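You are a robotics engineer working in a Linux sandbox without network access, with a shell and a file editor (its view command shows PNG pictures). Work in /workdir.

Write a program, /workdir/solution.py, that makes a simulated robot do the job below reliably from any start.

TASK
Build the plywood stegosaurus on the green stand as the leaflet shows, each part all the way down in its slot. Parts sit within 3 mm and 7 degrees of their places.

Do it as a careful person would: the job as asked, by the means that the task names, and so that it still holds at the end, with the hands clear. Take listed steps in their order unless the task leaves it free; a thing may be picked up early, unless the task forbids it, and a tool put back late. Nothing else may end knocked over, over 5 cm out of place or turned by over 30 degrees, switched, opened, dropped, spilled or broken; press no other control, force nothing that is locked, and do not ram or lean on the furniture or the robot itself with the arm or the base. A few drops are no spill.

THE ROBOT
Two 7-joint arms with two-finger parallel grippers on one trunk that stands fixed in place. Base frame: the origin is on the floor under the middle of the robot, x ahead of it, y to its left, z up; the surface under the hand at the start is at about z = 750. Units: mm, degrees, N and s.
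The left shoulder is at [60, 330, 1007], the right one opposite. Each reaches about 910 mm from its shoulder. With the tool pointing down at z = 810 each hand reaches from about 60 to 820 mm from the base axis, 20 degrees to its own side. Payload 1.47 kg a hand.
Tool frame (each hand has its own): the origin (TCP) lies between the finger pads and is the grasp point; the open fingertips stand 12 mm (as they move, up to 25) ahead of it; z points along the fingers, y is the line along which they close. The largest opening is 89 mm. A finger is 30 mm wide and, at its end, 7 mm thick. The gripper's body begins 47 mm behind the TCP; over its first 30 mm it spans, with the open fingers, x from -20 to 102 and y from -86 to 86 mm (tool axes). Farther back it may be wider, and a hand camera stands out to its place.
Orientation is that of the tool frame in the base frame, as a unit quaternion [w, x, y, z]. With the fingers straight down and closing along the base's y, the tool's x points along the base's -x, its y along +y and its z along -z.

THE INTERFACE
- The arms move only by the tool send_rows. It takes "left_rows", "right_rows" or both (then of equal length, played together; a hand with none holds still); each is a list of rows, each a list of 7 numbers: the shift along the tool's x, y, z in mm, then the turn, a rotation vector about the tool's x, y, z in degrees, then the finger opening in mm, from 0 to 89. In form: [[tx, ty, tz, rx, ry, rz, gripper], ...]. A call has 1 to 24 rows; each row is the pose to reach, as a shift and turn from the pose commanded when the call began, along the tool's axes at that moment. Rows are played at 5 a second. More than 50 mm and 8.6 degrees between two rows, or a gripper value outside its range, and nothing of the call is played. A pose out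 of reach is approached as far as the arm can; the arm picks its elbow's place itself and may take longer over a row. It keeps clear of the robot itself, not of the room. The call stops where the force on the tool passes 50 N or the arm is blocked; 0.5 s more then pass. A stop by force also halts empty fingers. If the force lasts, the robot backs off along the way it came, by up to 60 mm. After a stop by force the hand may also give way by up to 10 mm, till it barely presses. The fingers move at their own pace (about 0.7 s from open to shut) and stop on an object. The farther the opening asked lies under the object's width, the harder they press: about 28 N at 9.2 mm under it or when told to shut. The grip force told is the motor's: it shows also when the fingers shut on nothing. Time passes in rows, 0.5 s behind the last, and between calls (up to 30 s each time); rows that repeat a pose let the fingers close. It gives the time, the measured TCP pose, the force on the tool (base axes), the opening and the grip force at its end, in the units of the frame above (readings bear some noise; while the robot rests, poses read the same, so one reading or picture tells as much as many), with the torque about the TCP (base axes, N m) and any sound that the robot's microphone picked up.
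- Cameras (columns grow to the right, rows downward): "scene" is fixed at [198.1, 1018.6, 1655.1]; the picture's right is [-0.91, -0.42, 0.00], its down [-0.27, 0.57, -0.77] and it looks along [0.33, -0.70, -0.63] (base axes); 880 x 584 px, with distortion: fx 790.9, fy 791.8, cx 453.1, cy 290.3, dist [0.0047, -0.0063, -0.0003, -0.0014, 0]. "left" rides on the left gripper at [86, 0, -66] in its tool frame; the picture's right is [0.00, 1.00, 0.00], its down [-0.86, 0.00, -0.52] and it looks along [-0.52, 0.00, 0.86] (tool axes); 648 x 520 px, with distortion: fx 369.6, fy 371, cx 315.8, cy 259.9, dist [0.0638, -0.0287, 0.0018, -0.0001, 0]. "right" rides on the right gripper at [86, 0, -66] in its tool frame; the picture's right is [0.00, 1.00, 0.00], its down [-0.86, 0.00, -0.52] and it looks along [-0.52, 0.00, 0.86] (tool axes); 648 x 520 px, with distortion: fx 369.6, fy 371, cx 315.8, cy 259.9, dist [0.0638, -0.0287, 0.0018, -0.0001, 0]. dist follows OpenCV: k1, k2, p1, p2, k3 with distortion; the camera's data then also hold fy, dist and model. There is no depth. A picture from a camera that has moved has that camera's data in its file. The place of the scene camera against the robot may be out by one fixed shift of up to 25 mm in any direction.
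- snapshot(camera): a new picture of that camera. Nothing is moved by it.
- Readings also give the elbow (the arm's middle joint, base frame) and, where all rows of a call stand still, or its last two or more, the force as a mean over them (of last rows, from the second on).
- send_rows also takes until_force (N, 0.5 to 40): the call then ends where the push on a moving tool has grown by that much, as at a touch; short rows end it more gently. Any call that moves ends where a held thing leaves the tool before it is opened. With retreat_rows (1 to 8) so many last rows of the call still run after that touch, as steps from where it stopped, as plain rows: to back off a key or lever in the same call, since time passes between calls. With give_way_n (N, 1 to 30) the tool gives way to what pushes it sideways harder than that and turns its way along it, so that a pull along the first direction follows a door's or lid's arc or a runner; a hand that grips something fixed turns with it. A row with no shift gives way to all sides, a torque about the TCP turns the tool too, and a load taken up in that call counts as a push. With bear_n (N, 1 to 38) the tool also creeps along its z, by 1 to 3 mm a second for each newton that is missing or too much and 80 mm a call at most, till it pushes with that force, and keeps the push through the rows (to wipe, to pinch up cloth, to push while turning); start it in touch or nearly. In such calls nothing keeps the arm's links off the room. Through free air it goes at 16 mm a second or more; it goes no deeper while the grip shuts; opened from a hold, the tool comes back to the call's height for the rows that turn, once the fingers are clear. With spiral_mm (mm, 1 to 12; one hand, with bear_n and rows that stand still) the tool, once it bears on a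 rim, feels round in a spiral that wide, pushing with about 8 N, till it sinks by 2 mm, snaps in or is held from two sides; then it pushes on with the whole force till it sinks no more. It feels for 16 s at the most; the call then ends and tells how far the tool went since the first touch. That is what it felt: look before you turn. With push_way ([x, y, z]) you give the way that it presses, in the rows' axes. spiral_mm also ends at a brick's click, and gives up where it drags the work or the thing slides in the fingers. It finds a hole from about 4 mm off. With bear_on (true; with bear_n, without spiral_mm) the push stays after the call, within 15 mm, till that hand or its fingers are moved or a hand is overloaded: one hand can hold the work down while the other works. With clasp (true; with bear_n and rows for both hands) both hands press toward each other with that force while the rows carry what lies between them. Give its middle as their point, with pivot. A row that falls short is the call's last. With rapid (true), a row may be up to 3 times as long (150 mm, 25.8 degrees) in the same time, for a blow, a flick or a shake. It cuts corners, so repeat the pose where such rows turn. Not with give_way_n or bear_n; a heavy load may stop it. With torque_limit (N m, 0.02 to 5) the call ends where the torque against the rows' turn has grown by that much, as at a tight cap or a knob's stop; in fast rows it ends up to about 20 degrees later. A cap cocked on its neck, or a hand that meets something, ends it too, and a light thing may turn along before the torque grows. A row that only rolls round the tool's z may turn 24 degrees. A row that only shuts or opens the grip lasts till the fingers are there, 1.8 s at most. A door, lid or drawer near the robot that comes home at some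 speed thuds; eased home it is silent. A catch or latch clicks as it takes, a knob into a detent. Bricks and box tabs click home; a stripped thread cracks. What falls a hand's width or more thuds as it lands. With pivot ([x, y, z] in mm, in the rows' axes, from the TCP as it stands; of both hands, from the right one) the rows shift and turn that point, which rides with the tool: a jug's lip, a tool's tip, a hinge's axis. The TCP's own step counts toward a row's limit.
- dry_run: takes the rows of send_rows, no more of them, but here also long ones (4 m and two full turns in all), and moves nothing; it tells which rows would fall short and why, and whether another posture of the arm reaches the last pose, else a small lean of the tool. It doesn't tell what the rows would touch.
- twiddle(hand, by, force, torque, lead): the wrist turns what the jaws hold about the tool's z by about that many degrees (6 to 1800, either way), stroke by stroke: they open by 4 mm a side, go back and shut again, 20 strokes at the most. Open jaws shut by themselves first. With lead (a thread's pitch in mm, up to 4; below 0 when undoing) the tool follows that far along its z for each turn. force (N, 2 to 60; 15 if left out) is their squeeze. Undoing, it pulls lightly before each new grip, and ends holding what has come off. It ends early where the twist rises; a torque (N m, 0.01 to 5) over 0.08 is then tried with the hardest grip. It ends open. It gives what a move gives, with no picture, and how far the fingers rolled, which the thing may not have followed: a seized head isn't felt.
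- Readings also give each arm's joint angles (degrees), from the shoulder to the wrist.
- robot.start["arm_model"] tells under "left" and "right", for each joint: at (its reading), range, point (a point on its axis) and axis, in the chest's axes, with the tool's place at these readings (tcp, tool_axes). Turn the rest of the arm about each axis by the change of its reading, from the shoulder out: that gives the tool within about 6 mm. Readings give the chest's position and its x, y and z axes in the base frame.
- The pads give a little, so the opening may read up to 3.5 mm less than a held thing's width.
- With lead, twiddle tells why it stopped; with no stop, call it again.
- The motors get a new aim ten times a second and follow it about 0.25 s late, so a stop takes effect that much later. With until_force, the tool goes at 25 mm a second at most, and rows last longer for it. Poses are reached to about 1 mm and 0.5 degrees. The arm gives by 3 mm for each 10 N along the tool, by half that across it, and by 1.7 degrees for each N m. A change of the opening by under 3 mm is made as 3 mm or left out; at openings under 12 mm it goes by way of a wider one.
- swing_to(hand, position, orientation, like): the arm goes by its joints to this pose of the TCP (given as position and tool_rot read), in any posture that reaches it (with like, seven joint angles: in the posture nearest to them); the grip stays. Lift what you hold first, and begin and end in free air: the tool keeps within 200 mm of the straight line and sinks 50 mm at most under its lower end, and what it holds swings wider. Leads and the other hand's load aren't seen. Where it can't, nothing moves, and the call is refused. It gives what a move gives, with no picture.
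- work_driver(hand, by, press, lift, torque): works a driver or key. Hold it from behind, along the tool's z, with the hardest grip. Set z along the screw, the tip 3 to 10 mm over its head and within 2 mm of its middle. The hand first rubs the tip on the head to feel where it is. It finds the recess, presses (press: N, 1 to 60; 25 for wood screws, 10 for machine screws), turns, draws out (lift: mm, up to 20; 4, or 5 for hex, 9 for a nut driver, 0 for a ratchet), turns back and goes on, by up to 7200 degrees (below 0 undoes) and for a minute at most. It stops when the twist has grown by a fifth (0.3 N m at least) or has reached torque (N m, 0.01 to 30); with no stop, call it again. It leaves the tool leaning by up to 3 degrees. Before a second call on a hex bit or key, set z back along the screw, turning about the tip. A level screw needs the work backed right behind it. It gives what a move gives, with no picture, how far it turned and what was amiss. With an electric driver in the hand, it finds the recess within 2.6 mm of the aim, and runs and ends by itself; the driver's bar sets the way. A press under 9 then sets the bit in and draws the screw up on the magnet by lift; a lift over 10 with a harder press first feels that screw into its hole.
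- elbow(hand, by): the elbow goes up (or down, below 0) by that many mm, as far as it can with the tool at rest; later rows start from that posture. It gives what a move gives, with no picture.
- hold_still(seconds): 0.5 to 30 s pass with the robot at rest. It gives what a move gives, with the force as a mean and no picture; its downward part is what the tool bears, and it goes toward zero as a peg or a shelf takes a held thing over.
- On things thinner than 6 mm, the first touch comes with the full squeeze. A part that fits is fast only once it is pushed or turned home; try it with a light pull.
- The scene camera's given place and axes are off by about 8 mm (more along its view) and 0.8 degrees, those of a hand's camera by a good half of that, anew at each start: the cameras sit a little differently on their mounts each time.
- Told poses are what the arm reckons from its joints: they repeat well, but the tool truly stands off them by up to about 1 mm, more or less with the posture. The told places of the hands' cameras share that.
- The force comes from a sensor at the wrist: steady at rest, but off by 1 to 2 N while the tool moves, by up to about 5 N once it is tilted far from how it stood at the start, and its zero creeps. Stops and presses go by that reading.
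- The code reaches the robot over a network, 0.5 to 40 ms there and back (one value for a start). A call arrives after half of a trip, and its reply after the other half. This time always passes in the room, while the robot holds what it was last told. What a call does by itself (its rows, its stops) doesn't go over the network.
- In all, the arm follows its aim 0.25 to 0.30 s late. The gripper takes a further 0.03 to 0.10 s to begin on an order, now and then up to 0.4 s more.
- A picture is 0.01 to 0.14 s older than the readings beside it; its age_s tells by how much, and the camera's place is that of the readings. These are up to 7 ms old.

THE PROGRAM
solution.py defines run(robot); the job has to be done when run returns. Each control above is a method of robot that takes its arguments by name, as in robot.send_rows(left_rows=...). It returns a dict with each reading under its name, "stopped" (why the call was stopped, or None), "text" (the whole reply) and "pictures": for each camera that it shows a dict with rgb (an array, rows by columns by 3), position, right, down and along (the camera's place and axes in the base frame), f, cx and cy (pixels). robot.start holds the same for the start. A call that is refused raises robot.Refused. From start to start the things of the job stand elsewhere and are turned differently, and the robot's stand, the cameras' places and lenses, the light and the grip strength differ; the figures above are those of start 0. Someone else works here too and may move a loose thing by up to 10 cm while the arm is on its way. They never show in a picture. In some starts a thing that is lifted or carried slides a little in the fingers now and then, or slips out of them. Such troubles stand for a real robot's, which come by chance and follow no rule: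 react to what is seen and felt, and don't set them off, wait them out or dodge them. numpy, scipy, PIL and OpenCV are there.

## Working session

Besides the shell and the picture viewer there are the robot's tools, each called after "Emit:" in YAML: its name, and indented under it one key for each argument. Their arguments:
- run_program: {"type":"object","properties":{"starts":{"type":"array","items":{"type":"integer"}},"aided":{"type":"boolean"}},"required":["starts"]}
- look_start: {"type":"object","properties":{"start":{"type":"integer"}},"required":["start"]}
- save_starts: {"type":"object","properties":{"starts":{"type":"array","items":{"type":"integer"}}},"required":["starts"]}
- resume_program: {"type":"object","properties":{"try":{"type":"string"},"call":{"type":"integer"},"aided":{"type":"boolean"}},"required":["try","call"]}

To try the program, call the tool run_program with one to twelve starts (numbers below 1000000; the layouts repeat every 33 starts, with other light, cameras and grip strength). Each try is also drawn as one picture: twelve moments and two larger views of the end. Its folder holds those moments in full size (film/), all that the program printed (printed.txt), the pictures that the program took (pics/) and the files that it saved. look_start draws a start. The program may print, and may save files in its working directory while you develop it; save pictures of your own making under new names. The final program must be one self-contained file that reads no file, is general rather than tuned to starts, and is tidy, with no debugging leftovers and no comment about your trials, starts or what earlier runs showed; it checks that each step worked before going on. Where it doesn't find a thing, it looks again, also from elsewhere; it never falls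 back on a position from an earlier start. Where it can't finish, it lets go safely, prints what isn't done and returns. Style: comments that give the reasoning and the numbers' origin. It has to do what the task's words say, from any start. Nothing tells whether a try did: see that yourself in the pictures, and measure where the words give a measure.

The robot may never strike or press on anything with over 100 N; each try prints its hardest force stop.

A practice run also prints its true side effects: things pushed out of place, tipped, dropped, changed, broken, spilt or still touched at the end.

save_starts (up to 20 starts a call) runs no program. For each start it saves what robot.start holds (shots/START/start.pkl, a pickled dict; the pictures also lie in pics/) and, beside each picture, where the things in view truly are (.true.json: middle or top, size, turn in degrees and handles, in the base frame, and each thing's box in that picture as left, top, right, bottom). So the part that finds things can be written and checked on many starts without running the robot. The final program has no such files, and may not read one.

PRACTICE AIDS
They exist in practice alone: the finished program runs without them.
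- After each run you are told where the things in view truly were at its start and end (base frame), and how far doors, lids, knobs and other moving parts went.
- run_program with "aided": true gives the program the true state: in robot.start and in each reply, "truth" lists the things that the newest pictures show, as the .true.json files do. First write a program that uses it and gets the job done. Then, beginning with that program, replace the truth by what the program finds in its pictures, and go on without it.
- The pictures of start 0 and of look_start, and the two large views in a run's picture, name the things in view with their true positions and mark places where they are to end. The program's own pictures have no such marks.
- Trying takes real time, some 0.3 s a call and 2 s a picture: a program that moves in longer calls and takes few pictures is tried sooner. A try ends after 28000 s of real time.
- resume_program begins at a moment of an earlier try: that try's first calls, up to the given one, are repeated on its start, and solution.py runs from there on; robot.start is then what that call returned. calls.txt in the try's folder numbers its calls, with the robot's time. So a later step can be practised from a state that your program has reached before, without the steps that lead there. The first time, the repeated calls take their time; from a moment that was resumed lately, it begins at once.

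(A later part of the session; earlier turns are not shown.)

```bash
cd /workdir && cat /tmp/r1.py; echo ------; cat /tmp/r3.py; echo ------; cat dev/cs.py; echo -----; cat dev/mkres.py; echo ----; cat dev/build.sh
```

```text
exec(open('/workdir/dev/meas.py').read())
RUN='036_start1003'
class R: start=pickle.load(open('/workdir/shots/1003/start.pkl','rb'))
b=Bench(R); told={s:a.mount.local.copy() for s,a in b.arms.items()}
def V(n,gap=88.7,other=None,ogap=88.7):
    f=pics_of(RUN,[n])[0]; side='left' if 'left' in f else 'right'; a=b.arms[side]; p=loadpic(f)
    a.pose=camera_pose(p)@inverse(told[side]); a.tool.local=a.pose; a.gap=gap
    v=View(p,a.pose,a.mount); v.hands=[a.shape(v.tool,own=True)]
    if other is not None: a.other.gap=ogap; v.hands.append(a.other.shape(Body('tool',local=other)))
    return v
def tool(n): return camera_pose(loadpic(pics_of(RUN,[n])[0]))@inverse(told['right'])
sv=[V(n) for n in (5,10,14,22)]; maps=colour_maps(sv)
for root in [b.stand,*b.racks.values()]:
    print(root.name,locate(root,b.family(root)[1:],sv,maps,b.things)); b.found.append(root)
b.calibrate(sv); b.stand.local=shift(449,43,TABLE)@turn(z=-95)
f=b.calibrate([V(n) for n in (105,110,116,121,127,134,139,145,150,156)]); print(f.matched(),b.stand.pose[:3,3])
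steps=assign(b)
for p,s,seat in steps[:-1]: p.parent,p.local=s,seat.copy()
skull=steps[-1][0]
------
exec(open('/tmp/r1.py').read())
exec(open('/workdir/dev/cs.py').read().split('def zoom')[1].split('def view_at')[0].join(['def zoom','']))
def P(T): return np.r_[T[:3,3],to_step(turn(z=-heading(T))@T)[3:5],heading(T)]
vs=[V(n) for n in (1037,1042,1047,1052,1057)]; b.update(vs)
skull.local=pickle.load(open('/tmp/sk.pkl','rb')); b.found.append(skull); arm=b.arms['right']
seat=steps[-1][1].pose@steps[-1][2]
for a in b.arms.values(): a.joints=a.chain.solve(resting_pose(a)); a.pose=resting_pose(a)
grip,lean=direct_grip(b,arm,skull,seat); print('grip',P(grip.tips@DOWN),lean)
b.lose(skull); arm.hold(skull,grip.tool); true=skull.local.copy()
ims=[]
for l,r in ((1078,1080),(1083,1085),(1186,1188),(1247,1249)):
    own=V(r,15); w=V(l,other=own.told,ogap=15); views=[w,own]; arm.pose=own.told; arm.tool.local=own.told
    for name,start in (('true',true),('as used',inverse(own.told)@shift(z=20)@seat)):
        skull.local=start.copy(); skull.parent=own.tool
        free={**{v.tool:VIEW_LEEWAY for v in views},skull:IN_HAND,b.stand:on_table(2,.5)}
        f=Fit(views,b.family(b.stand)+[skull],b.things,free,(10,6,3,2))
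        per=[]
        for e in f.edges:
            wt=e.trust*(e.owner==e.bodies.index(skull)); per.append((round(wt@((e.strength>0)&(np.abs(e.misses())<1.2)),1),round(wt.sum(),1)))
        print(l,name,'%.2f'%f.matched(skull),[tuple(map(float,p)) for p in per],to_step(inverse(true)@skull.local))
        if l in(1078,1186): ims+=[zoom(e,skull,name,size=370,least=40) for e in f.edges]
        f.undo()
sheet(ims,4)
------
"""exec: C=cases(run); b,views,args=load(run,case)"""
exec(open('/workdir/dev/lib.py').read())
import functools as _ft
@_ft.cache
def record(run):
    start,log=pickle.load(open(f'/workdir/runs/{run}/rec.pkl','rb'))
    pics=sorted(f for f in glob.glob(f'/workdir/runs/{run}/pics/*.png') if not os.path.basename(f).startswith('000')); pics.sort(key=lambda f:int(os.path.basename(f).split('_')[0]))
    ns=[i+1 for i,l in enumerate(log) if l[0]=='snapshot']; pics=pics[len(pics)-len(ns):]
    return start,log,dict(zip(ns,pics))
@_ft.cache
def cases(run): return pickle.load(open(f'/workdir/runs/{run}/cases.pkl','rb'))
def pick_case(run,who,n): return [c for c in cases(run) if c['who']==who and c['n']==n][0]
def picture(run,n):
    start,log,pics=record(run); (p,)=log[n-1][2]['pictures'].values(); return dict(p,rgb=cv2.imread(pics[n])[:,:,::-1].copy())
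def load(run,c):
    start,log,pics=record(run)
    class R: pass
    r=R(); r.start=start; b=Bench(r); views=[]
    if c['leaflet']: b.leaflet=Body('leaflet',leaflet_slabs(c['leaflet'][1]),local=c['leaflet'][0])
    def B(i):
        if i is None: return None
        return {'stand':lambda:b.stand,'leaflet':lambda:b.leaflet,'rack':lambda:b.racks[i[1]],'part':lambda:b.parts[i[1]],'tool':lambda:b.arms[i[1]].tool,'mount':lambda:b.arms[i[1]].mount,'view':lambda:views[i[1]].tool}[i[0]]()
    for n,(pose,j,gap,held,mount) in c['arms'].items():
        a=b.arms[n]; a.pose=pose; a.tool.local=pose; a.joints=j; a.gap=gap; a.held=B(held); a.mount.local=mount.copy()
    for (side,n,gap,opose,ogap),told,tool in c['views']:
        a=b.arms[side]; v=View(picture(run,n),told,a.mount); v.tool.local=tool.copy(); v.n=n; v.side=side
        keep=a.gap,a.other.gap; a.gap,a.other.gap=gap,ogap
        v.hands=[a.shape(v.tool,own=True),a.other.shape(Body('tool',local=opose))]; a.gap,a.other.gap=keep; views.append(v)
    for i,(p,local) in c['bodies'].items(): B(i).parent=B(p) if p is None or p[0]!='other' else None; B(i).local=local.copy()
    b.found=[B(i) for i in c['found']]
    A=dict(c['args'])
    for k in('bodies','scene'):
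        if k in A: A[k]=[B(i) for i in A[k]]
    if 'free' in A: A['free']={B(i):l for i,l in A['free'].items()}
    if 'part' in A: A['part']=B(A['part'])
    return b,views,A
def refit(views,A): return Fit(views,A['bodies'],A['scene'],A['free'],*A['a'],**dict(A['k']))
def zoom(e,part,label='',size=600,least=50):
    px=e.view.project(carry(part.pose,part.corners)) if part is not None else np.array([[0,0],[648,520]])
    c=(px.min(0)+px.max(0))/2; h=min(max(np.ptp(px,axis=0).max()/2+25,least),324); c=np.clip(c,min(h,260),[648-min(h,324),520-min(h,260)])
    im=overlay(e,scale=size/2/h,crop=(max(c[0]-h,0),c[0]+h,max(c[1]-h,0),c[1]+h)); cv2.putText(im,label,(5,20),0,.55,(0,255,255),2); return im
def view_at(run,b,n):
    start,log,pics=record(run); side=log[n-1][1]['camera']; rep=log[n-2][2]
    for a in b.arms.values(): a.held=None; a.read(rep)
    a=b.arms[side]; v=View(picture(run,n),a.pose,a.mount); v.n=n; v.side=side
    v.hands=[a.shape(v.tool,own=True),a.other.shape(Body('tool',local=a.other.pose))]; return v
def evpic(v,slab,scene):
    ev=Evidence(v,slab,scene); up=lambda a:cv2.resize(np.clip(a,0,1).astype(np.float32),None,fx=2,fy=2,interpolation=0)[...,None]
    return (v.rgb*(1-up(ev.scores.max(0)))+up(ev.scores[0])*(255,0,255)+up(ev.scores[1])*(0,255,255)).clip(0,255).astype(np.uint8)[::-1,::-1,::-1].copy(),ev
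def P(T): return np.r_[T[:3,3],to_step(turn(z=-heading(T))@T)[3:5],heading(T)]
def steps_of(b):
    return assign(b)
def shots(run,ns,cols=3,scale=1.0,out='a',crop=None):
    ims=[]
    for n in ns:
        im=picture(run,n)['rgb'][::-1,::-1,::-1].copy()
        if crop: im=im[crop[2]:crop[3],crop[0]:crop[1]]
        im=cv2.resize(im,None,fx=scale,fy=scale,interpolation=cv2.INTER_CUBIC if scale>1 else cv2.INTER_AREA); cv2.putText(im,str(n),(5,20),0,.6,(0,255,255),2); ims.append(im)
    sheet(ims,cols,out)
def calls(run,a,b):
    start,log,pics=record(run)
    for n in range(a,b+1):
        nm,kw,out=log[n-1]
        if isinstance(out,str): print(n,nm,'REFUSED',out[:80]); continue
        if nm=='snapshot': print(n,'snap',kw['camera']); continue
        if nm=='hold_still': continue
        s=kw.get('hand') or ('left' if 'left_rows' in kw else 'right')
        print(n,nm[:5],s[0],len(kw.get(s+'_rows',[])),kw.get('until_force',''),out[s+'_position'],out[s+'_finger_gap'],out[s+'_contact_force'],'STOP '+out['stopped'][8:50] if out.get('stopped') else '')
-----
"""mkres RUN:n ... : dev/e8.py, which restores the bench as it was at the last recorded case up to call n and goes on with the open step(s). STEPS=how many"""
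exec(open('/workdir/dev/cs.py').read())
import base64,zlib
D=[]
for arg in sys.argv[1:]:
    run,n=arg.split(':'); n=int(n); start,log,_=record(run); c=[c for c in cases(run) if c['n']<=n][-1]
    rep=[l[2] for l in log[:n] if not isinstance(l[2],str) and 'left_position' in l[2]][-1]
    D.append((np.r_[rep['left_position'],rep['right_position']],start,{k:c[k] for k in('bodies','found','leaflet','arms')})); print(run,n,c['who'],c['n'])
open('/workdir/dev/e8.py','w').write(f'''

import base64,zlib
SAVED=pickle.loads(zlib.decompress(base64.b64decode({base64.b64encode(zlib.compress(pickle.dumps(D)))!r})))
NSTEPS={os.environ.get("STEPS",1)}
def main(robot):
    global LOUD
    LOUD=True; now=robot.start
    _,start,c=min(SAVED,key=lambda d:np.abs(d[0]-np.r_[now['left_position'],now['right_position']]).max())
    robot.start=start; b=Bench(robot); robot.start=dict(start,**{{k:v for k,v in now.items() if k!='pictures'}})
    B=lambda i: None if i is None or i[0]=='other' else b.stand if i[0]=='stand' else b.racks[i[1]] if i[0]=='rack' else b.parts[i[1]] if i[0]=='part' else b.arms[i[1]].tool if i[0]=='tool' else 'view'
    steps=assign(b); b.leaflet=Body('leaflet',leaflet_slabs(c['leaflet'][1]),local=c['leaflet'][0])
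    for i,(p,local) in c['bodies'].items(): B(i).parent=B(p); B(i).local=local.copy()
    b.found=[B(i) for i in c['found']]
    for n,(pose,j,gap,held,mount) in c['arms'].items():
        a=b.arms[n]; a.read(now); a.held=B(held); a.mount.local=mount; a.opening=0 if a.held else WIDE_OPEN if a.gap>85 else a.gap
        if a.held: a.held.parent=a.tool
    todo=[s for s in steps if not is_home(*s)][{os.environ.get("FIRST",0)}:][:NSTEPS]
    build(robot,b,todo); print([(s[0].name,is_home(*s)) for s in todo])
''')
----
#!/bin/bash
# usage: build.sh [extra files...]
cd /workdir
python3 - "$@" <<'P'
import glob,sys
files=sorted(glob.glob('src/[0-9]*.py'))+sys.argv[1:]
open('solution.py','w').write('\n\n\n'.join(open(f).read().strip('\n') for f in files)+'\n')
P
python3 -m py_compile solution.py && wc -l solution.py; rm -rf __pycache__
```

```bash
cd /workdir && cat src/70_handling.py
```

```text
# ----------------------------------------------------------------------------------------------
# Taking a part, handing it over and laying it down
# ----------------------------------------------------------------------------------------------

# How far a part may be off (mm along, degrees about its x, y and z) ...
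IN_RACK = (3, 0.3, 0.1, 2, 0.1, 0.5)  # in a groove
IN_HAND = (3, 0.5, 3, 0.4, 3, 0.4)  # between the pads, by its faces
BY_RIM = (3, 2, 3, 5, 5, 5)  # between the pads, by its rim
IN_SLOT = (0.5, 0.5, 0.5, 1, 1, 1)  # in the model, since it was last seen
JUST_SET = (1, 1, 4, 2, 3, 2)  # in the model, when it is first seen there
TIPPED = (3, 1, 5, 1, 3, 1)  # the backbone, when it is rocked on its legs
STAND_OFF = 95.0  # from here on the hands may come closer to each other than on the way


def face_on(arm, pose, aways, elevations, slants):
    """Choices of view onto the face of an upright part, from the arm's own side first."""
    toward = np.sign(carry(inverse(pose), arm.chain.shoulder)[1])
    choices = [(abs(slant) / 20 + 2 * (side < 0) + high + far + 5 * (roll == 0),
                (away, heading(pose) + 90 * toward * side + slant, elevation, roll))
               for far, away in enumerate(aways) for high, elevation in enumerate(elevations)
               for side in (1, -1) for size in slants for slant in {size, -size} for roll in (180, 0)]
    return [choice for _, choice in sorted(choices)]


def sight(bench, arm, part):
    """Make sure of a part that should stand in a rack or in the model."""
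    root = part.lineage()[-1]
    upper = part.dots[part.dots[:, 2] > 0.4 * part.corners[:, 2].max()][::5]
    choices = face_on(arm, part.pose, (230, 290), (48, 58, 68), (0, 25, 50))
    view = bench.look_at(arm, carry(part.pose, upper), choices)
    if not bench.check(root, view):
        raise Failed(f"the {root.name} had to be found anew")
    leeway = JUST_SET if root is bench.stand else IN_RACK
    fit = Fit([view], bench.family(root), bench.things, {root: on_table(1, 0.3), part: leeway})
    if fit.matched(part) < 0.3:
        fit.undo()
        bench.lose(part)
        raise Failed(f"the {part.name} isn't where it should be")


def take(bench, part, seat):
    """Pick a part up from wherever it is; the arm that then holds it."""
    arms = bench.nearest_arms(part.middle)
    if part.parent is None:
        search(bench, part)
    else:
        sight(bench, arms[0], part)
    for planner, arm in itertools.product((direct_grip, first_grip), bench.nearest_arms(part.middle)):
        plan = planner(bench, arm, part, seat)
        if plan:
            pick(bench, arm, part, *plan)
            return arm
    for arm in arms:
        arm.tried = []
    if part.parent is None:
        nudge(bench, part)
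    raise Failed(f"there was no way to grip the {part.name}")


def ways_into_the_open(bench, part):
    """Level directions in which 50 mm take a loose part into the open and into reach; best first."""
    dots = carry(part.pose, part.dots)
    crowd = np.vstack([carry(body.pose, body.dots) for body in bench.obstacles if body is not part])
    crowd = crowd[crowd[:, 2] > dots[:, 2].min() + 2]  # what it lies on isn't in its way
    nearest, overhead, rated = KDTree(crowd).query, KDTree(crowd[:, :2]).query, []
    for way in (turn(z=bearing)[:3, 0] for bearing in range(0, 360, 20)):
        end = part.middle + 50 * way
        knocks = sum((nearest(dots + mm * way)[0] < 2).sum() for mm in range(5, 51, 5))
        room = np.minimum(overhead((dots + 50 * way)[:, :2])[0], 40).mean()
        far = min(np.hypot(*(end - arm.chain.shoulder)[:2]) for arm in bench.arms.values())
        if end[0] > NEAREST_X + 30:
            rated.append((knocks / 5 - room + max(far - 650, 0) / 2, way))
    return [way for _, way in sorted(rated, key=lambda each: each[0])]


def pokes(bench, arm, part, way):
    """Pairs of poses between which the shut fingertips would push on the part's rim, 1 mm off the ground."""
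    dots, others = carry(part.pose, part.dots), [body for body in bench.obstacles if body is not part]
    own, rest = (Space(arm, things).around(part.middle).opened(0) for things in ([part], others))
    along, across = ((dots - dots.mean(0)) @ axis for axis in (way, np.cross(UP, way)))
    lanes = (np.flatnonzero(np.abs(across - off) < 3) for off in (0, 10, -10, 20, -20))
    spots = [dots[lane[along[lane].argmin()]] for lane in lanes if len(lane)]
    for spot, lean, bearing, back in itertools.product(spots, (0, 30, 50, 62), range(0, 360, 45), (5, 10, 18)):
        tool = turn(z=bearing) @ turn(y=lean) @ DOWN
        corners = carry(tool, own.corners)
        tip = corners[corners[:, 2] < corners[:, 2].min() + 0.1].mean(0)
        tool = shift(*(np.r_[spot[:2], max(spot[2] - 4, dots[:, 2].min() + 1.2)] - back * way - tip)) @ tool

        def clear(pose):
            return rest.to_things(shift(z=1.5) @ pose, 5) > 2

        coming = [tool @ shift(z=-mm) for mm in (0, 30, 70)]
        if all(own.hand_distance(pose, own.dots) > 1.5 and clear(pose) for pose in coming):
            going = list(itertools.takewhile(clear, (shift(*(mm * way)) @ tool for mm in range(5, back + 55, 5))))
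            if 5 * len(going) > back + 15 and reaches(arm, coming[-1], tool, going[-1]):
                yield tool, going[-1]


def nudge(bench, part):
    """Push a part that can't be gripped to where it may be. A fingertip on top would only slide."""
    plans = ((arm, *poke) for way in ways_into_the_open(bench, part)[:9] for arm in bench.nearest_arms(part.middle)
             for poke in itertools.islice(pokes(bench, arm, part, way), 2))
    for arm, first, last in itertools.islice(plans, 6):
        arm.set_fingers(0)
        if travel(arm, lambda: [first @ shift(z=-70)], bench.obstacles):
            feel_to(arm, first, (4,))
            arm.move(last, speed=25, until_force=10)
            part.local = shift(*(arm.pose[:2, 3] - first[:2, 3])) @ part.local
            arm.move(first, first @ shift(z=-70), speed=60)
            return


def close_on(bench, arm, part, grip, lean):
    """Come down round the part and grip it. The opening tells whether it is held."""
    root, tool = part.lineage()[-1], coming_in(arm, part, grip, lean)
    way, space = way_out(tool), Space(arm, bench.obstacles).opened(WIDE_OPEN)
    rise = rise_over(part, grip)
    while space.to_things(shift(*(way * rise)) @ tool) < 8 and can_lift(arm, tool, rise + 5):
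        rise += 5
    above = shift(*(way * rise))

    # A last look from just above: nothing may have been shifted while the hand was on its way.
    arm.tried.append(tool)
    bench.go(arm, above @ tool)
    arm.set_fingers(WIDE_OPEN)
    if root is part:
        recheck(bench, part, arm.look())
    elif not bench.check(root, arm.look(), slack=3):
        raise Failed(f"the {root.name} had to be found anew")
    tool, taken = coming_in(arm, part, grip, lean), leaned(arm, part, lean) @ grip.tool

    arm.set_fingers(grip.width + WAY_IN)
    arm.move(shift(*(way * (rise - 8))) @ tool, until_force=8)
    if feel_to(arm, tool, (5, 7)) < 2.5:
        arm.move(*[taken] * (lean > 0), speed=40)
        arm.set_fingers(0)
    if abs(arm.gap - grip.width) > 3 + 0.15 * grip.width:
        arm.set_fingers(grip.width + WAY_IN)
        arm.move(above @ tool, speed=100)
        if not bench.load(part):
            bench.lose(part)
        raise Failed(f"the fingers missed the {part.name}")


def pick(bench, arm, part, grip, lean):
    """Grip a part and draw it out."""
    close_on(bench, arm, part, grip, lean)
    root, taken = part.lineage()[-1], leaned(arm, part, lean) @ grip.tool

    # The backbone has no play in its holder, which a lean tips up: both are drawn in, by 40 mm at
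    # the most, till they stand upright within reach.
    if root is bench.racks["holder"] and lean > 2:
        upright = part.pose @ grip.tool
        inward = unit((upright[:3, 2] - taken[:3, 2]) * (1, 1, 0))
        drawn = next((mm for mm in range(10, 40, 5) if can_lift(arm, shift(*(mm * inward)) @ upright, 40)), 40)
        root.local = shift(*(drawn * inward)) @ root.local
        taken = part.pose @ grip.tool
        arm.move(taken, speed=20)
    bench.lose(part)
    arm.hold(part, grip.tool)
    arm.move(shift(*(15 * (UP if root is part else way_out(taken)))) @ taken, speed=40)


def feel_to(arm, goal, forces):
    """Creep to the goal, trying with each of these forces in turn; how many mm short it stays."""
    for force in forces:
        if arm.move(goal, speed=25, until_force=force):
            break
    return distance(arm.pose, goal)[0]


def slid_poses(part):
    """Other poses that a held part may have in its own plane: slid about the pads, or turned round."""
    pad, middle = shift(*carry(inverse(part.local), (0, 0, 15))), shift(*part.corners.mean(0))
    steps = [pad @ shift(x, 0, z) @ turn(y=angle) @ inverse(pad)
             for x, z, angle in itertools.product((0, 7, -7), (0, -7, -14), (0, 14, -14, 28, -28))]
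    steps += [middle @ turn(y=angle) @ inverse(middle) for angle in range(40, 321, 20)]
    return [part.local @ step for step in steps]


def fit_held(arm, views, scene, bodies=(), free=(), doubted=False):
    """Fit the held part in the hand, along with other things; whether it is there.

    If its pose is doubted or a view of its face matches poorly, the fit is begun from other poses too.
    Views that see it edge on tell too little of those, and may only refine what is known.
    """
    part, eyes = arm.held, np.array([view.enter()[:3, 3] for view in views])
    facing = np.abs(unit(eyes - part.middle) @ part.pose[:3, 1]) > 0.25
    leeway = np.array(IN_HAND if abs(part.local[1, 1]) > 0.9 else BY_RIM) / (1 if facing.any() else 3)
    others = slid_poses(part)
    part.parent = next((view.tool for view in views if view.mount is arm.mount), arm.tool)
    free = {**dict(free), **{view.tool: VIEW_LEEWAY for view in views}, part: leeway}
    fit = Fit(views, [*bodies, part], scene, free, (10, 6, 3, 2))
    found, total = np.array([edges.count(part) for edges in fit.edges]).T
    if (facing & (doubted | (found < 0.65 * total))).any():
        # Points found count for a pose and points missed against it. Chance alone gains a few.
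        best = 2 * found.sum() - total.sum() + 6, part.local
        for pose in others:
            part.local = pose
            found, total = Fit(views, [part], scene, {part: 2 * leeway}, (9, 5, 2)).count()
            best = max(best, (2 * found - total, part.local), key=lambda result: result[0])
        part.local = best[1]
        fit = Fit(views, [*bodies, part], scene, free, (4, 2))
    there = not fit.lacks(part)
    part.parent = arm.tool
    return there


def meetings(bench, giver, grip):
    """Poses of the held part in which both hands get at it with ease, pointing down and at each other."""
    part, arms = giver.held, (giver, giver.other)
    first, second = inverse(part.local)[:3, 2], grip.tool[:3, 2]
    across = unit(first - second) * np.sign(giver.chain.shoulder[1])
    down = unit(np.cross(np.cross(across, first + second + 0.05 * grip.tool[:3, 0]), across))
    level = inverse(from_axes(grip.tips[:3, 3], [np.cross(across, down), -across, -down]))
    spaces = [Space(arm, [body for body in bench.obstacles if body is not part]) for arm in arms]
    # Behind the model first, where there is bare table below.
    for behind, roll, yaw, pitch in itertools.product((130, 60), (0, 20, -20), (0, 25, -25), (-20, -50)):
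        pose = shift(WORK_X + behind, WORK_Y, TABLE + 270) @ turn(z=yaw) @ turn(y=pitch) @ turn(x=roll) @ level
        tools, links = (pose @ inverse(part.local), pose @ grip.tool), []
        for arm, space, tool in zip(arms, spaces, tools):
            postures = [arm.chain.solve(tool @ shift(z=back)) for back in (-STAND_OFF, 15)]
            if (any(joints is None or arm.chain.ease(joints) < 15 for joints in postures)
                    or np.abs(postures[0] - postures[1]).max() > 60 or space.to_things(tool) < ROOM + 10):
                break
            links.append(link_points(arm.chain, postures[1]))
        if len(links) == 2 and cdist(*links).min() > 2 * LINK_RADIUS + ROOM_BETWEEN_HANDS:
            yield pose


def meet(bench, giver, seat):
    """Bring both hands together for a hand-over; the grip that the other hand is to take."""
    part, taker = giver.held, giver.other
    grips = Takers(bench, taker, part, seat).beside(inverse(part.local), giver.gap, 2.5)
    plans = ((grip, pose) for grip in itertools.islice(grips, 10)
             for pose in itertools.islice(meetings(bench, giver, grip), 2))
    for grip, pose in itertools.islice(plans, 6):
        giver.reserved = []
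        if travel(giver, lambda: [pose @ inverse(part.local)], bench.obstacles):
            giver.reserve()
            if travel(taker, lambda: [part.pose @ grip.tool @ shift(z=-STAND_OFF)], bench.obstacles):
                return grip
    giver.reserved = []
    lay_down(bench, giver)
    raise Failed(f"the {part.name} can't be handed over as it is held")


def hand_over(bench, giver, seat):
    """The other hand takes the part with a grip that suits its seat; that arm."""
    part, taker = giver.held, giver.other
    bench.go(taker, resting_pose(taker))
    taker.set_fingers(thickness(part) + 2 * WAY_IN)
    giver.move(raised(giver, giver.pose, max(CROSSING - giver.pose[2, 3], 0)))
    fit_held(giver, [giver.look()], bench.things)
    grip = meet(bench, giver, seat)
    for back in (45, 30):
        taker.move(part.pose @ grip.tool @ shift(z=-back), speed=80, until_force=8)
        fit_held(giver, [giver.look(), taker.look()], bench.things)
    taker.set_fingers(grip.width + WAY_IN)
    if feel_to(taker, part.pose @ grip.tool, (5,)) < 2.5:
        taker.set_fingers(0)
    if abs(taker.gap - grip.width) > 3:
        taker.set_fingers(grip.width + WAY_IN)
        taker.move(part.pose @ grip.tool @ shift(z=-STAND_OFF), speed=100)
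        raise Failed(f"the {taker.side} hand missed the {part.name}")
    taker.hold(giver.let_go(), grip.tool)
    giver.set_fingers(min(giver.gap + WAY_OUT, WIDE_OPEN))
    giver.move(giver.pose @ shift(z=-15), speed=40)
    giver.move(giver.pose @ shift(z=15 - STAND_OFF))
    giver.reserved = []
    taker.reserve()
    go_to_rest(giver, bench.obstacles)
    taker.reserved = []
    return taker


def lay_down(bench, arm):
    """Put the held part on the bare table, as flat as the grip allows."""
    part, space = arm.held, Space(arm, bench.obstacles)
    slant = 45 if abs(part.local[1, 1]) > 0.9 else 0
    side = np.sign(arm.chain.shoulder[1])
    spots = itertools.product(range(400, 700, 40), side * np.arange(-120, 440, 40))
    for (x, y), yaw in itertools.product(sorted(spots, key=lambda spot: np.hypot(*(arm.pose[:2, 3] - spot))),
                                         (180, 90, -90)):
        tool = turn(z=yaw) @ DOWN @ turn(x=slant)
        tool = shift(x, y, TABLE + 1 - carry(tool, space.corners)[:, 2].min()) @ tool
        above = shift(z=25) @ tool
        if (space.hand_distance(tool, space.dots) > 45 and can_lower(arm, tool)
                and travel(arm, lambda: [above], bench.obstacles)):
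            feel_to(arm, tool, (4,))
            arm.let_go()
            arm.set_fingers(min(arm.gap + 2 * WAY_IN, WIDE_OPEN))
            arm.move(arm.pose @ shift(z=-40), shift(z=40) @ arm.pose @ shift(z=-40), speed=80)
            return
    raise Failed(f"there is no room to lay the {part.name} down")
```

```bash
cd /workdir && cat src/75_building.py src/80_run.py
```

```text
# ----------------------------------------------------------------------------------------------
# Setting a part in. The hand's own camera sees it edge on, the other hand's sees its face.
# ----------------------------------------------------------------------------------------------

# How far above its seat a part first meets its slot. Ribs and rings reach it with their cheeks.
ENGAGED = {"hind leg": 11, "foreleg": 11, "backbone": 29, "skull": 16}
CAUGHT = 6  # this near to its seat, any part is at least 3 mm into its slot both ways
# A slot takes a part that is about 1 mm off, and the hand comes to rest within about half of that.
DITHERS = ((0, 0), (0, 0.8), (0, -0.8), (0.9, 0), (-0.9, 0))
PECKS = (3.5, 3.5, 5, 7)  # N, round by round; in motion the force reads up to 2 N wrong


def seat_error(part, seat):
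    """How far a part is from its seat, in mm and degrees."""
    return distance(ways_round(part, part.local, seat)[0], part.local)


def release_height(bench, arm, seat):
    """How near to this seat the part can be brought as it is held, or None if not near enough.

    The slots are half a millimetre wider than the plywood, so a part sinks the rest by itself.
    """
    part = arm.held
    tool, space = seat @ inverse(part.local), seat_space(bench, arm, part, seat)
    if abs(part.local[1, 1]) < 0.9 or not can_lower(arm, tool):
        return None
    return next((height for height in (0.3, 1.5, 3, 5) if space.to_things(shift(z=height) @ tool, 5) > 0.8), None)


def turn_to_suit(bench, arm, seat):
    """Whether the held part can be set in; one that fits either way round is counted as it suits."""
    part = arm.held
    choices = [(release_height(bench, arm, put), put) for put in ways_round(part, part.pose, seat)]
    choices = [choice for choice in choices if choice[0] is not None]
    if choices:
        part.local = part.local @ inverse(min(choices, key=lambda choice: choice[0])[1]) @ seat
    return bool(choices)


def watch(bench, arm, seat):
    """The other hand's view of the held part's face, as it will hang over its seat."""
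    part, other = arm.held, arm.other
    lower = part.dots[np.abs(part.dots[:, 0]) < 25] if part.name == "backbone" else part.dots
    points = carry(seat @ shift(z=30), lower[lower[:, 2] < np.median(lower[:, 2])][::3])
    aways = (330, 380) if part.name == "backbone" else (260, 300, 350)
    choices = face_on(other, seat, aways, (30, 40, 50), (20, 40, 60))
    view = bench.look_at(other, points, choices)
    if view:
        return view

    # The holding arm bars the way, so it steps back till the other one is in place.
    poses = list(itertools.islice(bench.viewpoints(other, points, choices), 5))
    station, reserved, arm.reserved = arm.pose, arm.reserved, []
    if not bench.view_from(other, lambda: poses):
        raise Failed(f"the {other.side} hand gets no view of the {part.name}'s slot")
    other.reserve()
    bench.go(arm, station)
    arm.reserved = reserved
    return other.look()


def spine_stages(model, seat):
    """The backbone's way down, as pairs of poses against its seat.

    A leg can lean by 3 degrees in its holes, which puts its notch 5 mm off. So the backbone goes
    tail first onto the hind leg, takes that along to reach the foreleg, and then rights them both.
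    """
    def onto(name, x, depth, tilt):
        leg = next(body for body in model if body.name == name)
        floor = carry(inverse(seat) @ leg.local, (0, 0, HALF_OUTLINES[name][-1][1]))
        mouth = np.interp(x, SPINE[:, 0], SPINE[:, 2])
        return shift(floor[0], 0, notch_floor(x) - depth) @ turn(y=-tilt) @ shift(-x, 0, -mouth)

    return [(onto("hind leg", -LEGS_AT, -17, 3), onto("hind leg", -LEGS_AT, 5.5, 3)),
            (onto("foreleg", LEGS_AT, -3.3, 3), onto("foreleg", LEGS_AT, 5.5, 0)),
            (shift(z=9.5), shift(z=CAUGHT))]


class Fitting:
    """One try at setting the held part in its seat on a support."""

    def __init__(self, bench, arm, support, seat):
        self.bench, self.arm, self.part, self.support, self.seat = bench, arm, arm.held, support, seat
        self.model, self.engaged = bench.family(bench.stand), ENGAGED.get(arm.held.name, 27)
        self.error = np.eye(4)  # where the arm is told to be, against where it is seen to be
        joints = self.model[1:] if self.part.name == "backbone" else support.lineage()[:-1]
        self.loose = {bench.stand: on_table(2, 0.5), **dict.fromkeys(joints, IN_SLOT)}

    @property
    def goal(self):
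        return self.support.pose @ self.seat

    def tool_for(self, pose):
        """Where to send the tool to have the part in this pose against its seat."""
        return self.error @ self.goal @ pose @ inverse(self.part.local)

    def over(self, height):
        return self.tool_for(shift(z=height))

    def carry_out(self):
        """Bring the part over its seat, line it up by sight, lower it and let go."""
        arm, hover = self.arm, self.engaged + 4
        top = max(carry(body.pose, body.corners)[:, 2].max() for body in self.model)
        clear = max(top - self.goal[2, 3], self.engaged) + 15
        self.bench.go(arm, self.over(clear))
        arm.reserve(self.over(0), self.over(clear / 2), self.over(clear + 60))
        self.measure(watch(self.bench, arm, self.goal))
        arm.move(self.over(clear))
        arm.move(self.over(hover), speed=100)
        for misses, force in enumerate(PECKS):
            self.measure(arm.other.look(), doubted=misses > 0)
            if distance(arm.pose, self.over(hover))[0] < 2.5 and self.lower(force):
                return self.release()
            arm.move(self.over(hover), speed=20)
        arm.move(self.over(clear), speed=100)
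        raise Failed(f"the {self.part.name} doesn't go into its slot")

    def measure(self, view, doubted=False):
        """Fit the model and the held part to the other hand's view and to the holding hand's own."""
        if not self.bench.check(self.bench.stand, view, slack=4):
            raise Failed("the stand had to be found anew")
        own = self.arm.look()
        if not fit_held(self.arm, [view, own], self.bench.things, self.model, self.loose, doubted):
            raise Failed(f"the {self.part.name} doesn't show in the hand")
        self.height = release_height(self.bench, self.arm, self.goal)
        if self.height is None:
            raise Failed(f"the {self.part.name} has slid too far in the fingers")
        self.error = own.told @ inverse(own.tool.local)

    def lower(self, force):
        """Whether the part goes down to its seat, and is then seen to be there."""
        arm, stages = self.arm, [(shift(z=self.engaged + 3), shift(z=CAUGHT))]
        if self.part.name == "backbone":
            stages = spine_stages(self.model, self.seat)
        if not all(self.peck(start, end, force) for start, end in stages):
            return False
        level = self.over(self.height)[2, 3]
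        for push in (5, 8, 12):  # straight down from where the slot has led it
            arm.move(shift(z=level - arm.pose[2, 3]) @ arm.pose, speed=12, until_force=push)
            if arm.pose[2, 3] < level + 1.2:
                break
        self.measure(arm.other.look())
        return arm.pose[2, 3] < level + 3 and distance(inverse(self.error) @ self.part.pose, self.goal)[0] < 7

    def peck(self, start, end, force):
        """Ease the part from one pose to the other; where it lands on a rim, try a little beside.

        The touch is light and the way back slow, as a part that jams would lift the model with it.
        """
        for aside in DITHERS:
            first, last = (self.tool_for(shift(*aside) @ pose) for pose in (start, end))
            self.arm.move(first, speed=20)
            if self.sinks_to(last, force):
                return True
            self.arm.move(first, speed=15)
        return False

    def sinks_to(self, last, force):
        """Whether the tool gets down to this pose without pressing on the model.

        Beyond the legs, 0.5 N on a rim tips the backbone. That can't be felt, but it shows. So there
        the other hand looks every 2 mm, before the backbone has risen far enough to jam on a leg.
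        """
        overhangs = self.support.name == "backbone" and abs(self.seat[0, 3]) > LEGS_AT
        for height in (4, 2, 0) if overhangs else (0,):
            stop = shift(z=height) @ last
            through = self.arm.move(stop, speed=8, until_force=force) or self.arm.pose[2, 3] < stop[2, 3] + 1
            if not through or (overhangs and self.tipped()):
                return False
        return True

    def tipped(self):
        """Whether the backbone is seen to have tilted; one view tells its tilt to 0.3 degrees."""
        view, before = self.arm.other.look(), self.support.local
        free = {view.tool: VIEW_LEEWAY, self.support: TIPPED}
        fit = Fit([view], self.model, self.bench.things, free, (12, 6, 3, 2))
        tilt = to_step(inverse(before) @ self.support.local)[4]
        fit.undo()
        return tilt * np.sign(self.seat[0, 3]) > 0.7

    def release(self):
        """Let go, draw back, and measure where the part has come to rest."""
        arm, part = self.arm, self.part
        arm.let_go().put(self.goal, self.support)
        arm.tried, arm.other.tried = [], []
        arm.set_fingers(thickness(part) + WAY_OUT)
        arm.move(shift(z=45) @ arm.pose, speed=80)
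        views = [arm.other.look(), arm.look()]
        free = {**self.loose, **{view.tool: VIEW_LEEWAY for view in views}, part: JUST_SET}
        if Fit(views, self.model + [part], self.bench.things, free, (10, 6, 3, 2)).matched(part) < 0.35:
            self.bench.lose(part)
            raise Failed(f"the {part.name} isn't in its slot")


def ease(bench, part, *way):
    """Grip a part of the model wherever there is room, lead it through these poses and let go."""
    grips = sorted(face_grips(part), key=lambda grip: -pad_area(part, grip.tips))
    for room, arm in itertools.product((2.5, 1.0), bench.nearest_arms(part.middle)):
        here = Space(arm, bench.obstacles).around(part.middle)
        for grip in (grip for both in grips for grip in both.both_ways()):
            tool, rise = part.pose @ grip.tool, rise_over(part, grip)
            if gets_at(here, tool, grip.width, room) and can_lift(arm, tool, rise):
                close_on(bench, arm, part, grip, 0)
                arm.move(*(bench.stand.pose @ pose @ grip.tool for pose in way), speed=5, until_force=15)
                arm.set_fingers(grip.width + WAY_OUT)
                arm.move(shift(*(rise * way_out(tool))) @ arm.pose, speed=60, until_force=15)
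                return
    raise Failed(f"there was no way to grip the {part.name}")


def settle(bench, part, support, seat):
    """Ease a part home that others rest on; lifting it out would spill them.

    A backbone that was tipped by over 15 mm may have come down beside its notch, on a leg that had
    leaned over meanwhile. That leg is swung under the notch. Drawn up by 4 mm, it leans 4.7 degrees.
    """
    if part.name != "backbone":
        return ease(bench, part, inverse(bench.stand.pose) @ support.pose @ seat)
    floors = {name: carry(part.local, (x, 0, notch_floor(x))) - (x, 0, SPINE_BASE + notch_floor(x))
              for name, x in LEGS.items()}
    leg = max((body for body in bench.parts if body.name in LEGS), key=lambda body: floors[body.name][2])
    height, upright = HALF_OUTLINES[leg.name][-1][1], shift(LEGS[leg.name], 0, LEG_FOOT) @ turn(z=90)
    now, wanted = carry(leg.local, (0, 0, height))[0] - LEGS[leg.name], floors[leg.name][0]
    lean = np.clip(np.degrees((wanted + np.sign(wanted - now)) / height), -4.7, 4.7)
    home = ways_round(leg, leg.local, upright)[0]
    swung = upright @ shift(z=7) @ turn(x=lean) @ shift(z=-3) @ inverse(upright) @ home
    return ease(bench, leg, shift(z=4) @ leg.local, swung, shift(z=4) @ home, home)


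# ----------------------------------------------------------------------------------------------
# The job
# ----------------------------------------------------------------------------------------------

ROUNDS, ATTEMPTS = 5, 4  # passes through the leaflet, and tries at one step in each


def prepare(bench):
    """Find everything, and bring the stand to where both hands can work on it."""
    views = bench.survey([bench.stand, *bench.racks.values()])
    bench.calibrate(views)
    bench.leaflet = locate_leaflet(bench.racks["holder"], views, bench.things)
    bench.parts[-1].local = bench.racks["plate rack"].pose @ shift(0, -80, 8)
    with contextlib.suppress(Failed):  # for now the skull is only sought to keep clear of it
        search(bench, bench.parts[-1])
    bring_stand(bench)
    bench.calibrate(bench.calibration_views())


def assign(bench):
    """The leaflet's steps, each as a part of the kit, the body that it goes on and its seat there."""
    spare, steps = list(bench.parts), []
    for kind, on, seat in leaflet_steps():
        part = next(part for part in spare if part.name == kind)
        spare.remove(part)
        steps.append((part, bench.stand if on is None else steps[on][0], seat))
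    return steps


def is_home(part, support, seat):
    """Within 3 mm and 7 degrees is asked; the rest is a margin for the measurement."""
    apart, askew = seat_error(part, seat)
    return part.parent is support and apart < 2.2 and askew < 5.5


def set_in(bench, part, support, seat):
    """Take a part, with the other hand too if the first grip doesn't suit, and lower it into its seat."""
    arm = bench.holder(part) or take(bench, part, support.pose @ seat)
    if not turn_to_suit(bench, arm, support.pose @ seat):
        arm = hand_over(bench, arm, support.pose @ seat)
    if turn_to_suit(bench, arm, support.pose @ seat):
        Fitting(bench, arm, support, seat).carry_out()


def fit_part(bench, part, support, seat):
    """One step of the leaflet. Whatever goes wrong, the part is looked for and tried again."""
    if bench.load(part):
        inspect(bench)  # what is built on isn't touched without a look from all round
    for _ in range(ATTEMPTS):
        try:
            if not bench.load(part):
                set_in(bench, part, support, seat)
            elif not is_home(part, support, seat):
                print(f"the {part.name} has left its seat; easing it back")
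                settle(bench, part, support, seat)
                inspect(bench)
            if is_home(part, support, seat):
                return
        except Failed as trouble:
            print(f"{trouble}; trying again")
        finally:
            for arm in bench.arms.values():
                arm.reserved = []
    raise Failed(f"the {part.name} hasn't gone into its place")


def find_tilt(bench, spine, views):
    """Fit the backbone and its legs: as they were, home, or with it caught 16 mm up on either leg."""
    legs, results = [part for part in bench.parts if part.name in LEGS and part.parent is bench.stand], []
    pivots = [(shift(x, 0, notch_floor(x)), 5.5 * np.sign(x)) for x in (0, *LEGS.values())]
    for pose in [spine.local] + [shift(z=SPINE_BASE) @ at @ turn(y=tilt) @ inverse(at) for at, tilt in pivots]:
        spine.local = pose
        fit = Fit(views, bench.family(spine), bench.things, {spine: TIPPED}, (10, 6, 3))
        results.append((fit.matched(), spine.local))
    spine.local = max(results, key=lambda result: result[0])[1]
    if legs:
        Fit(views, legs, bench.things, dict.fromkeys(legs, JUST_SET), (12, 6, 3))


def inspect(bench):
    """Measure the whole model from its four corners. A part is lost if neither it nor its load shows."""
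    stand, views = bench.stand, []
    for x, bearing in ((-110, 125), (-110, -125), (70, 55), (70, -55)):
        points = carry(stand.pose, [(x + along, 0, 110) for along in (-70, 0, 70)])
        choices = [(away, heading(stand.pose) + bearing + off, elevation, 180)
                   for elevation in (35, 45, 55) for away in (300, 260) for off in (0, 15, -15, 30, -30)]
        looks = (bench.look_at(arm, points, choices) for arm in bench.nearest_arms(points[1]))
        views += itertools.islice(filter(None, looks), 1)
    free = {stand: on_table(4, 1), **{view.tool: VIEW_LEEWAY for view in views}}
    fit = Fit(views, [stand], bench.things, free, (12, 6, 3, 2))
    if len(views) < 2 or fit.matched(tolerance=1.8) < WELL_MATCHED:
        fit.undo()
        bench.survey([stand])
        raise Failed("the stand had to be found anew")
    parts = bench.family(stand)[1:]
    for spine in (part for part in parts if part.name == "backbone"):
        find_tilt(bench, spine, views)
    fit = Fit(views, [stand] + parts, bench.things, {**free, **dict.fromkeys(parts, IN_SLOT)}, (6, 3, 2))
    for part in [part for part in parts if fit.lacks(part) and all(map(fit.lacks, bench.load(part)))]:
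        bench.lose(part)


@contextlib.contextmanager
def reported(robot):
    """Tell of a trouble and go on."""
    try:
        yield
    except (Failed, robot.Refused) as trouble:
        print(trouble)


def empty_hands(robot, bench):
    """Lay down whatever is still held after a step that has failed."""
    for arm in bench.arms.values():
        with reported(robot):
            if arm.held:
                lay_down(bench, arm)


def build(robot, bench, steps):
    """Go through the steps in their order and inspect the result; whether it was seen to be right."""
    for _ in range(ROUNDS):
        with reported(robot):
            for count in range(len(steps)):
                for step in steps[:count + 1]:  # an earlier part that was disturbed comes first
                    if not is_home(*step):
                        fit_part(bench, *step)
        empty_hands(robot, bench)
        with reported(robot):
            inspect(bench)
            if all(is_home(*step) for step in steps):
                return True
    return False


def run(robot):
    """Do the job, take both hands clear and tell how it stands."""
    bench = Bench(robot)
    steps, built = assign(bench), False
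    for _ in range(ATTEMPTS):
        with reported(robot):
            prepare(bench)
            built = build(robot, bench, steps)
            break
    for arm in bench.arms.values():
        with reported(robot):
            go_to_rest(arm, bench.obstacles)
    missing = [part.name for part, support, seat in steps if not is_home(part, support, seat)]
    print("The stegosaurus is built." if built else
          f"Not done. Not in place: {', '.join(missing)}." if missing else "Not done: the model failed its check.")
```

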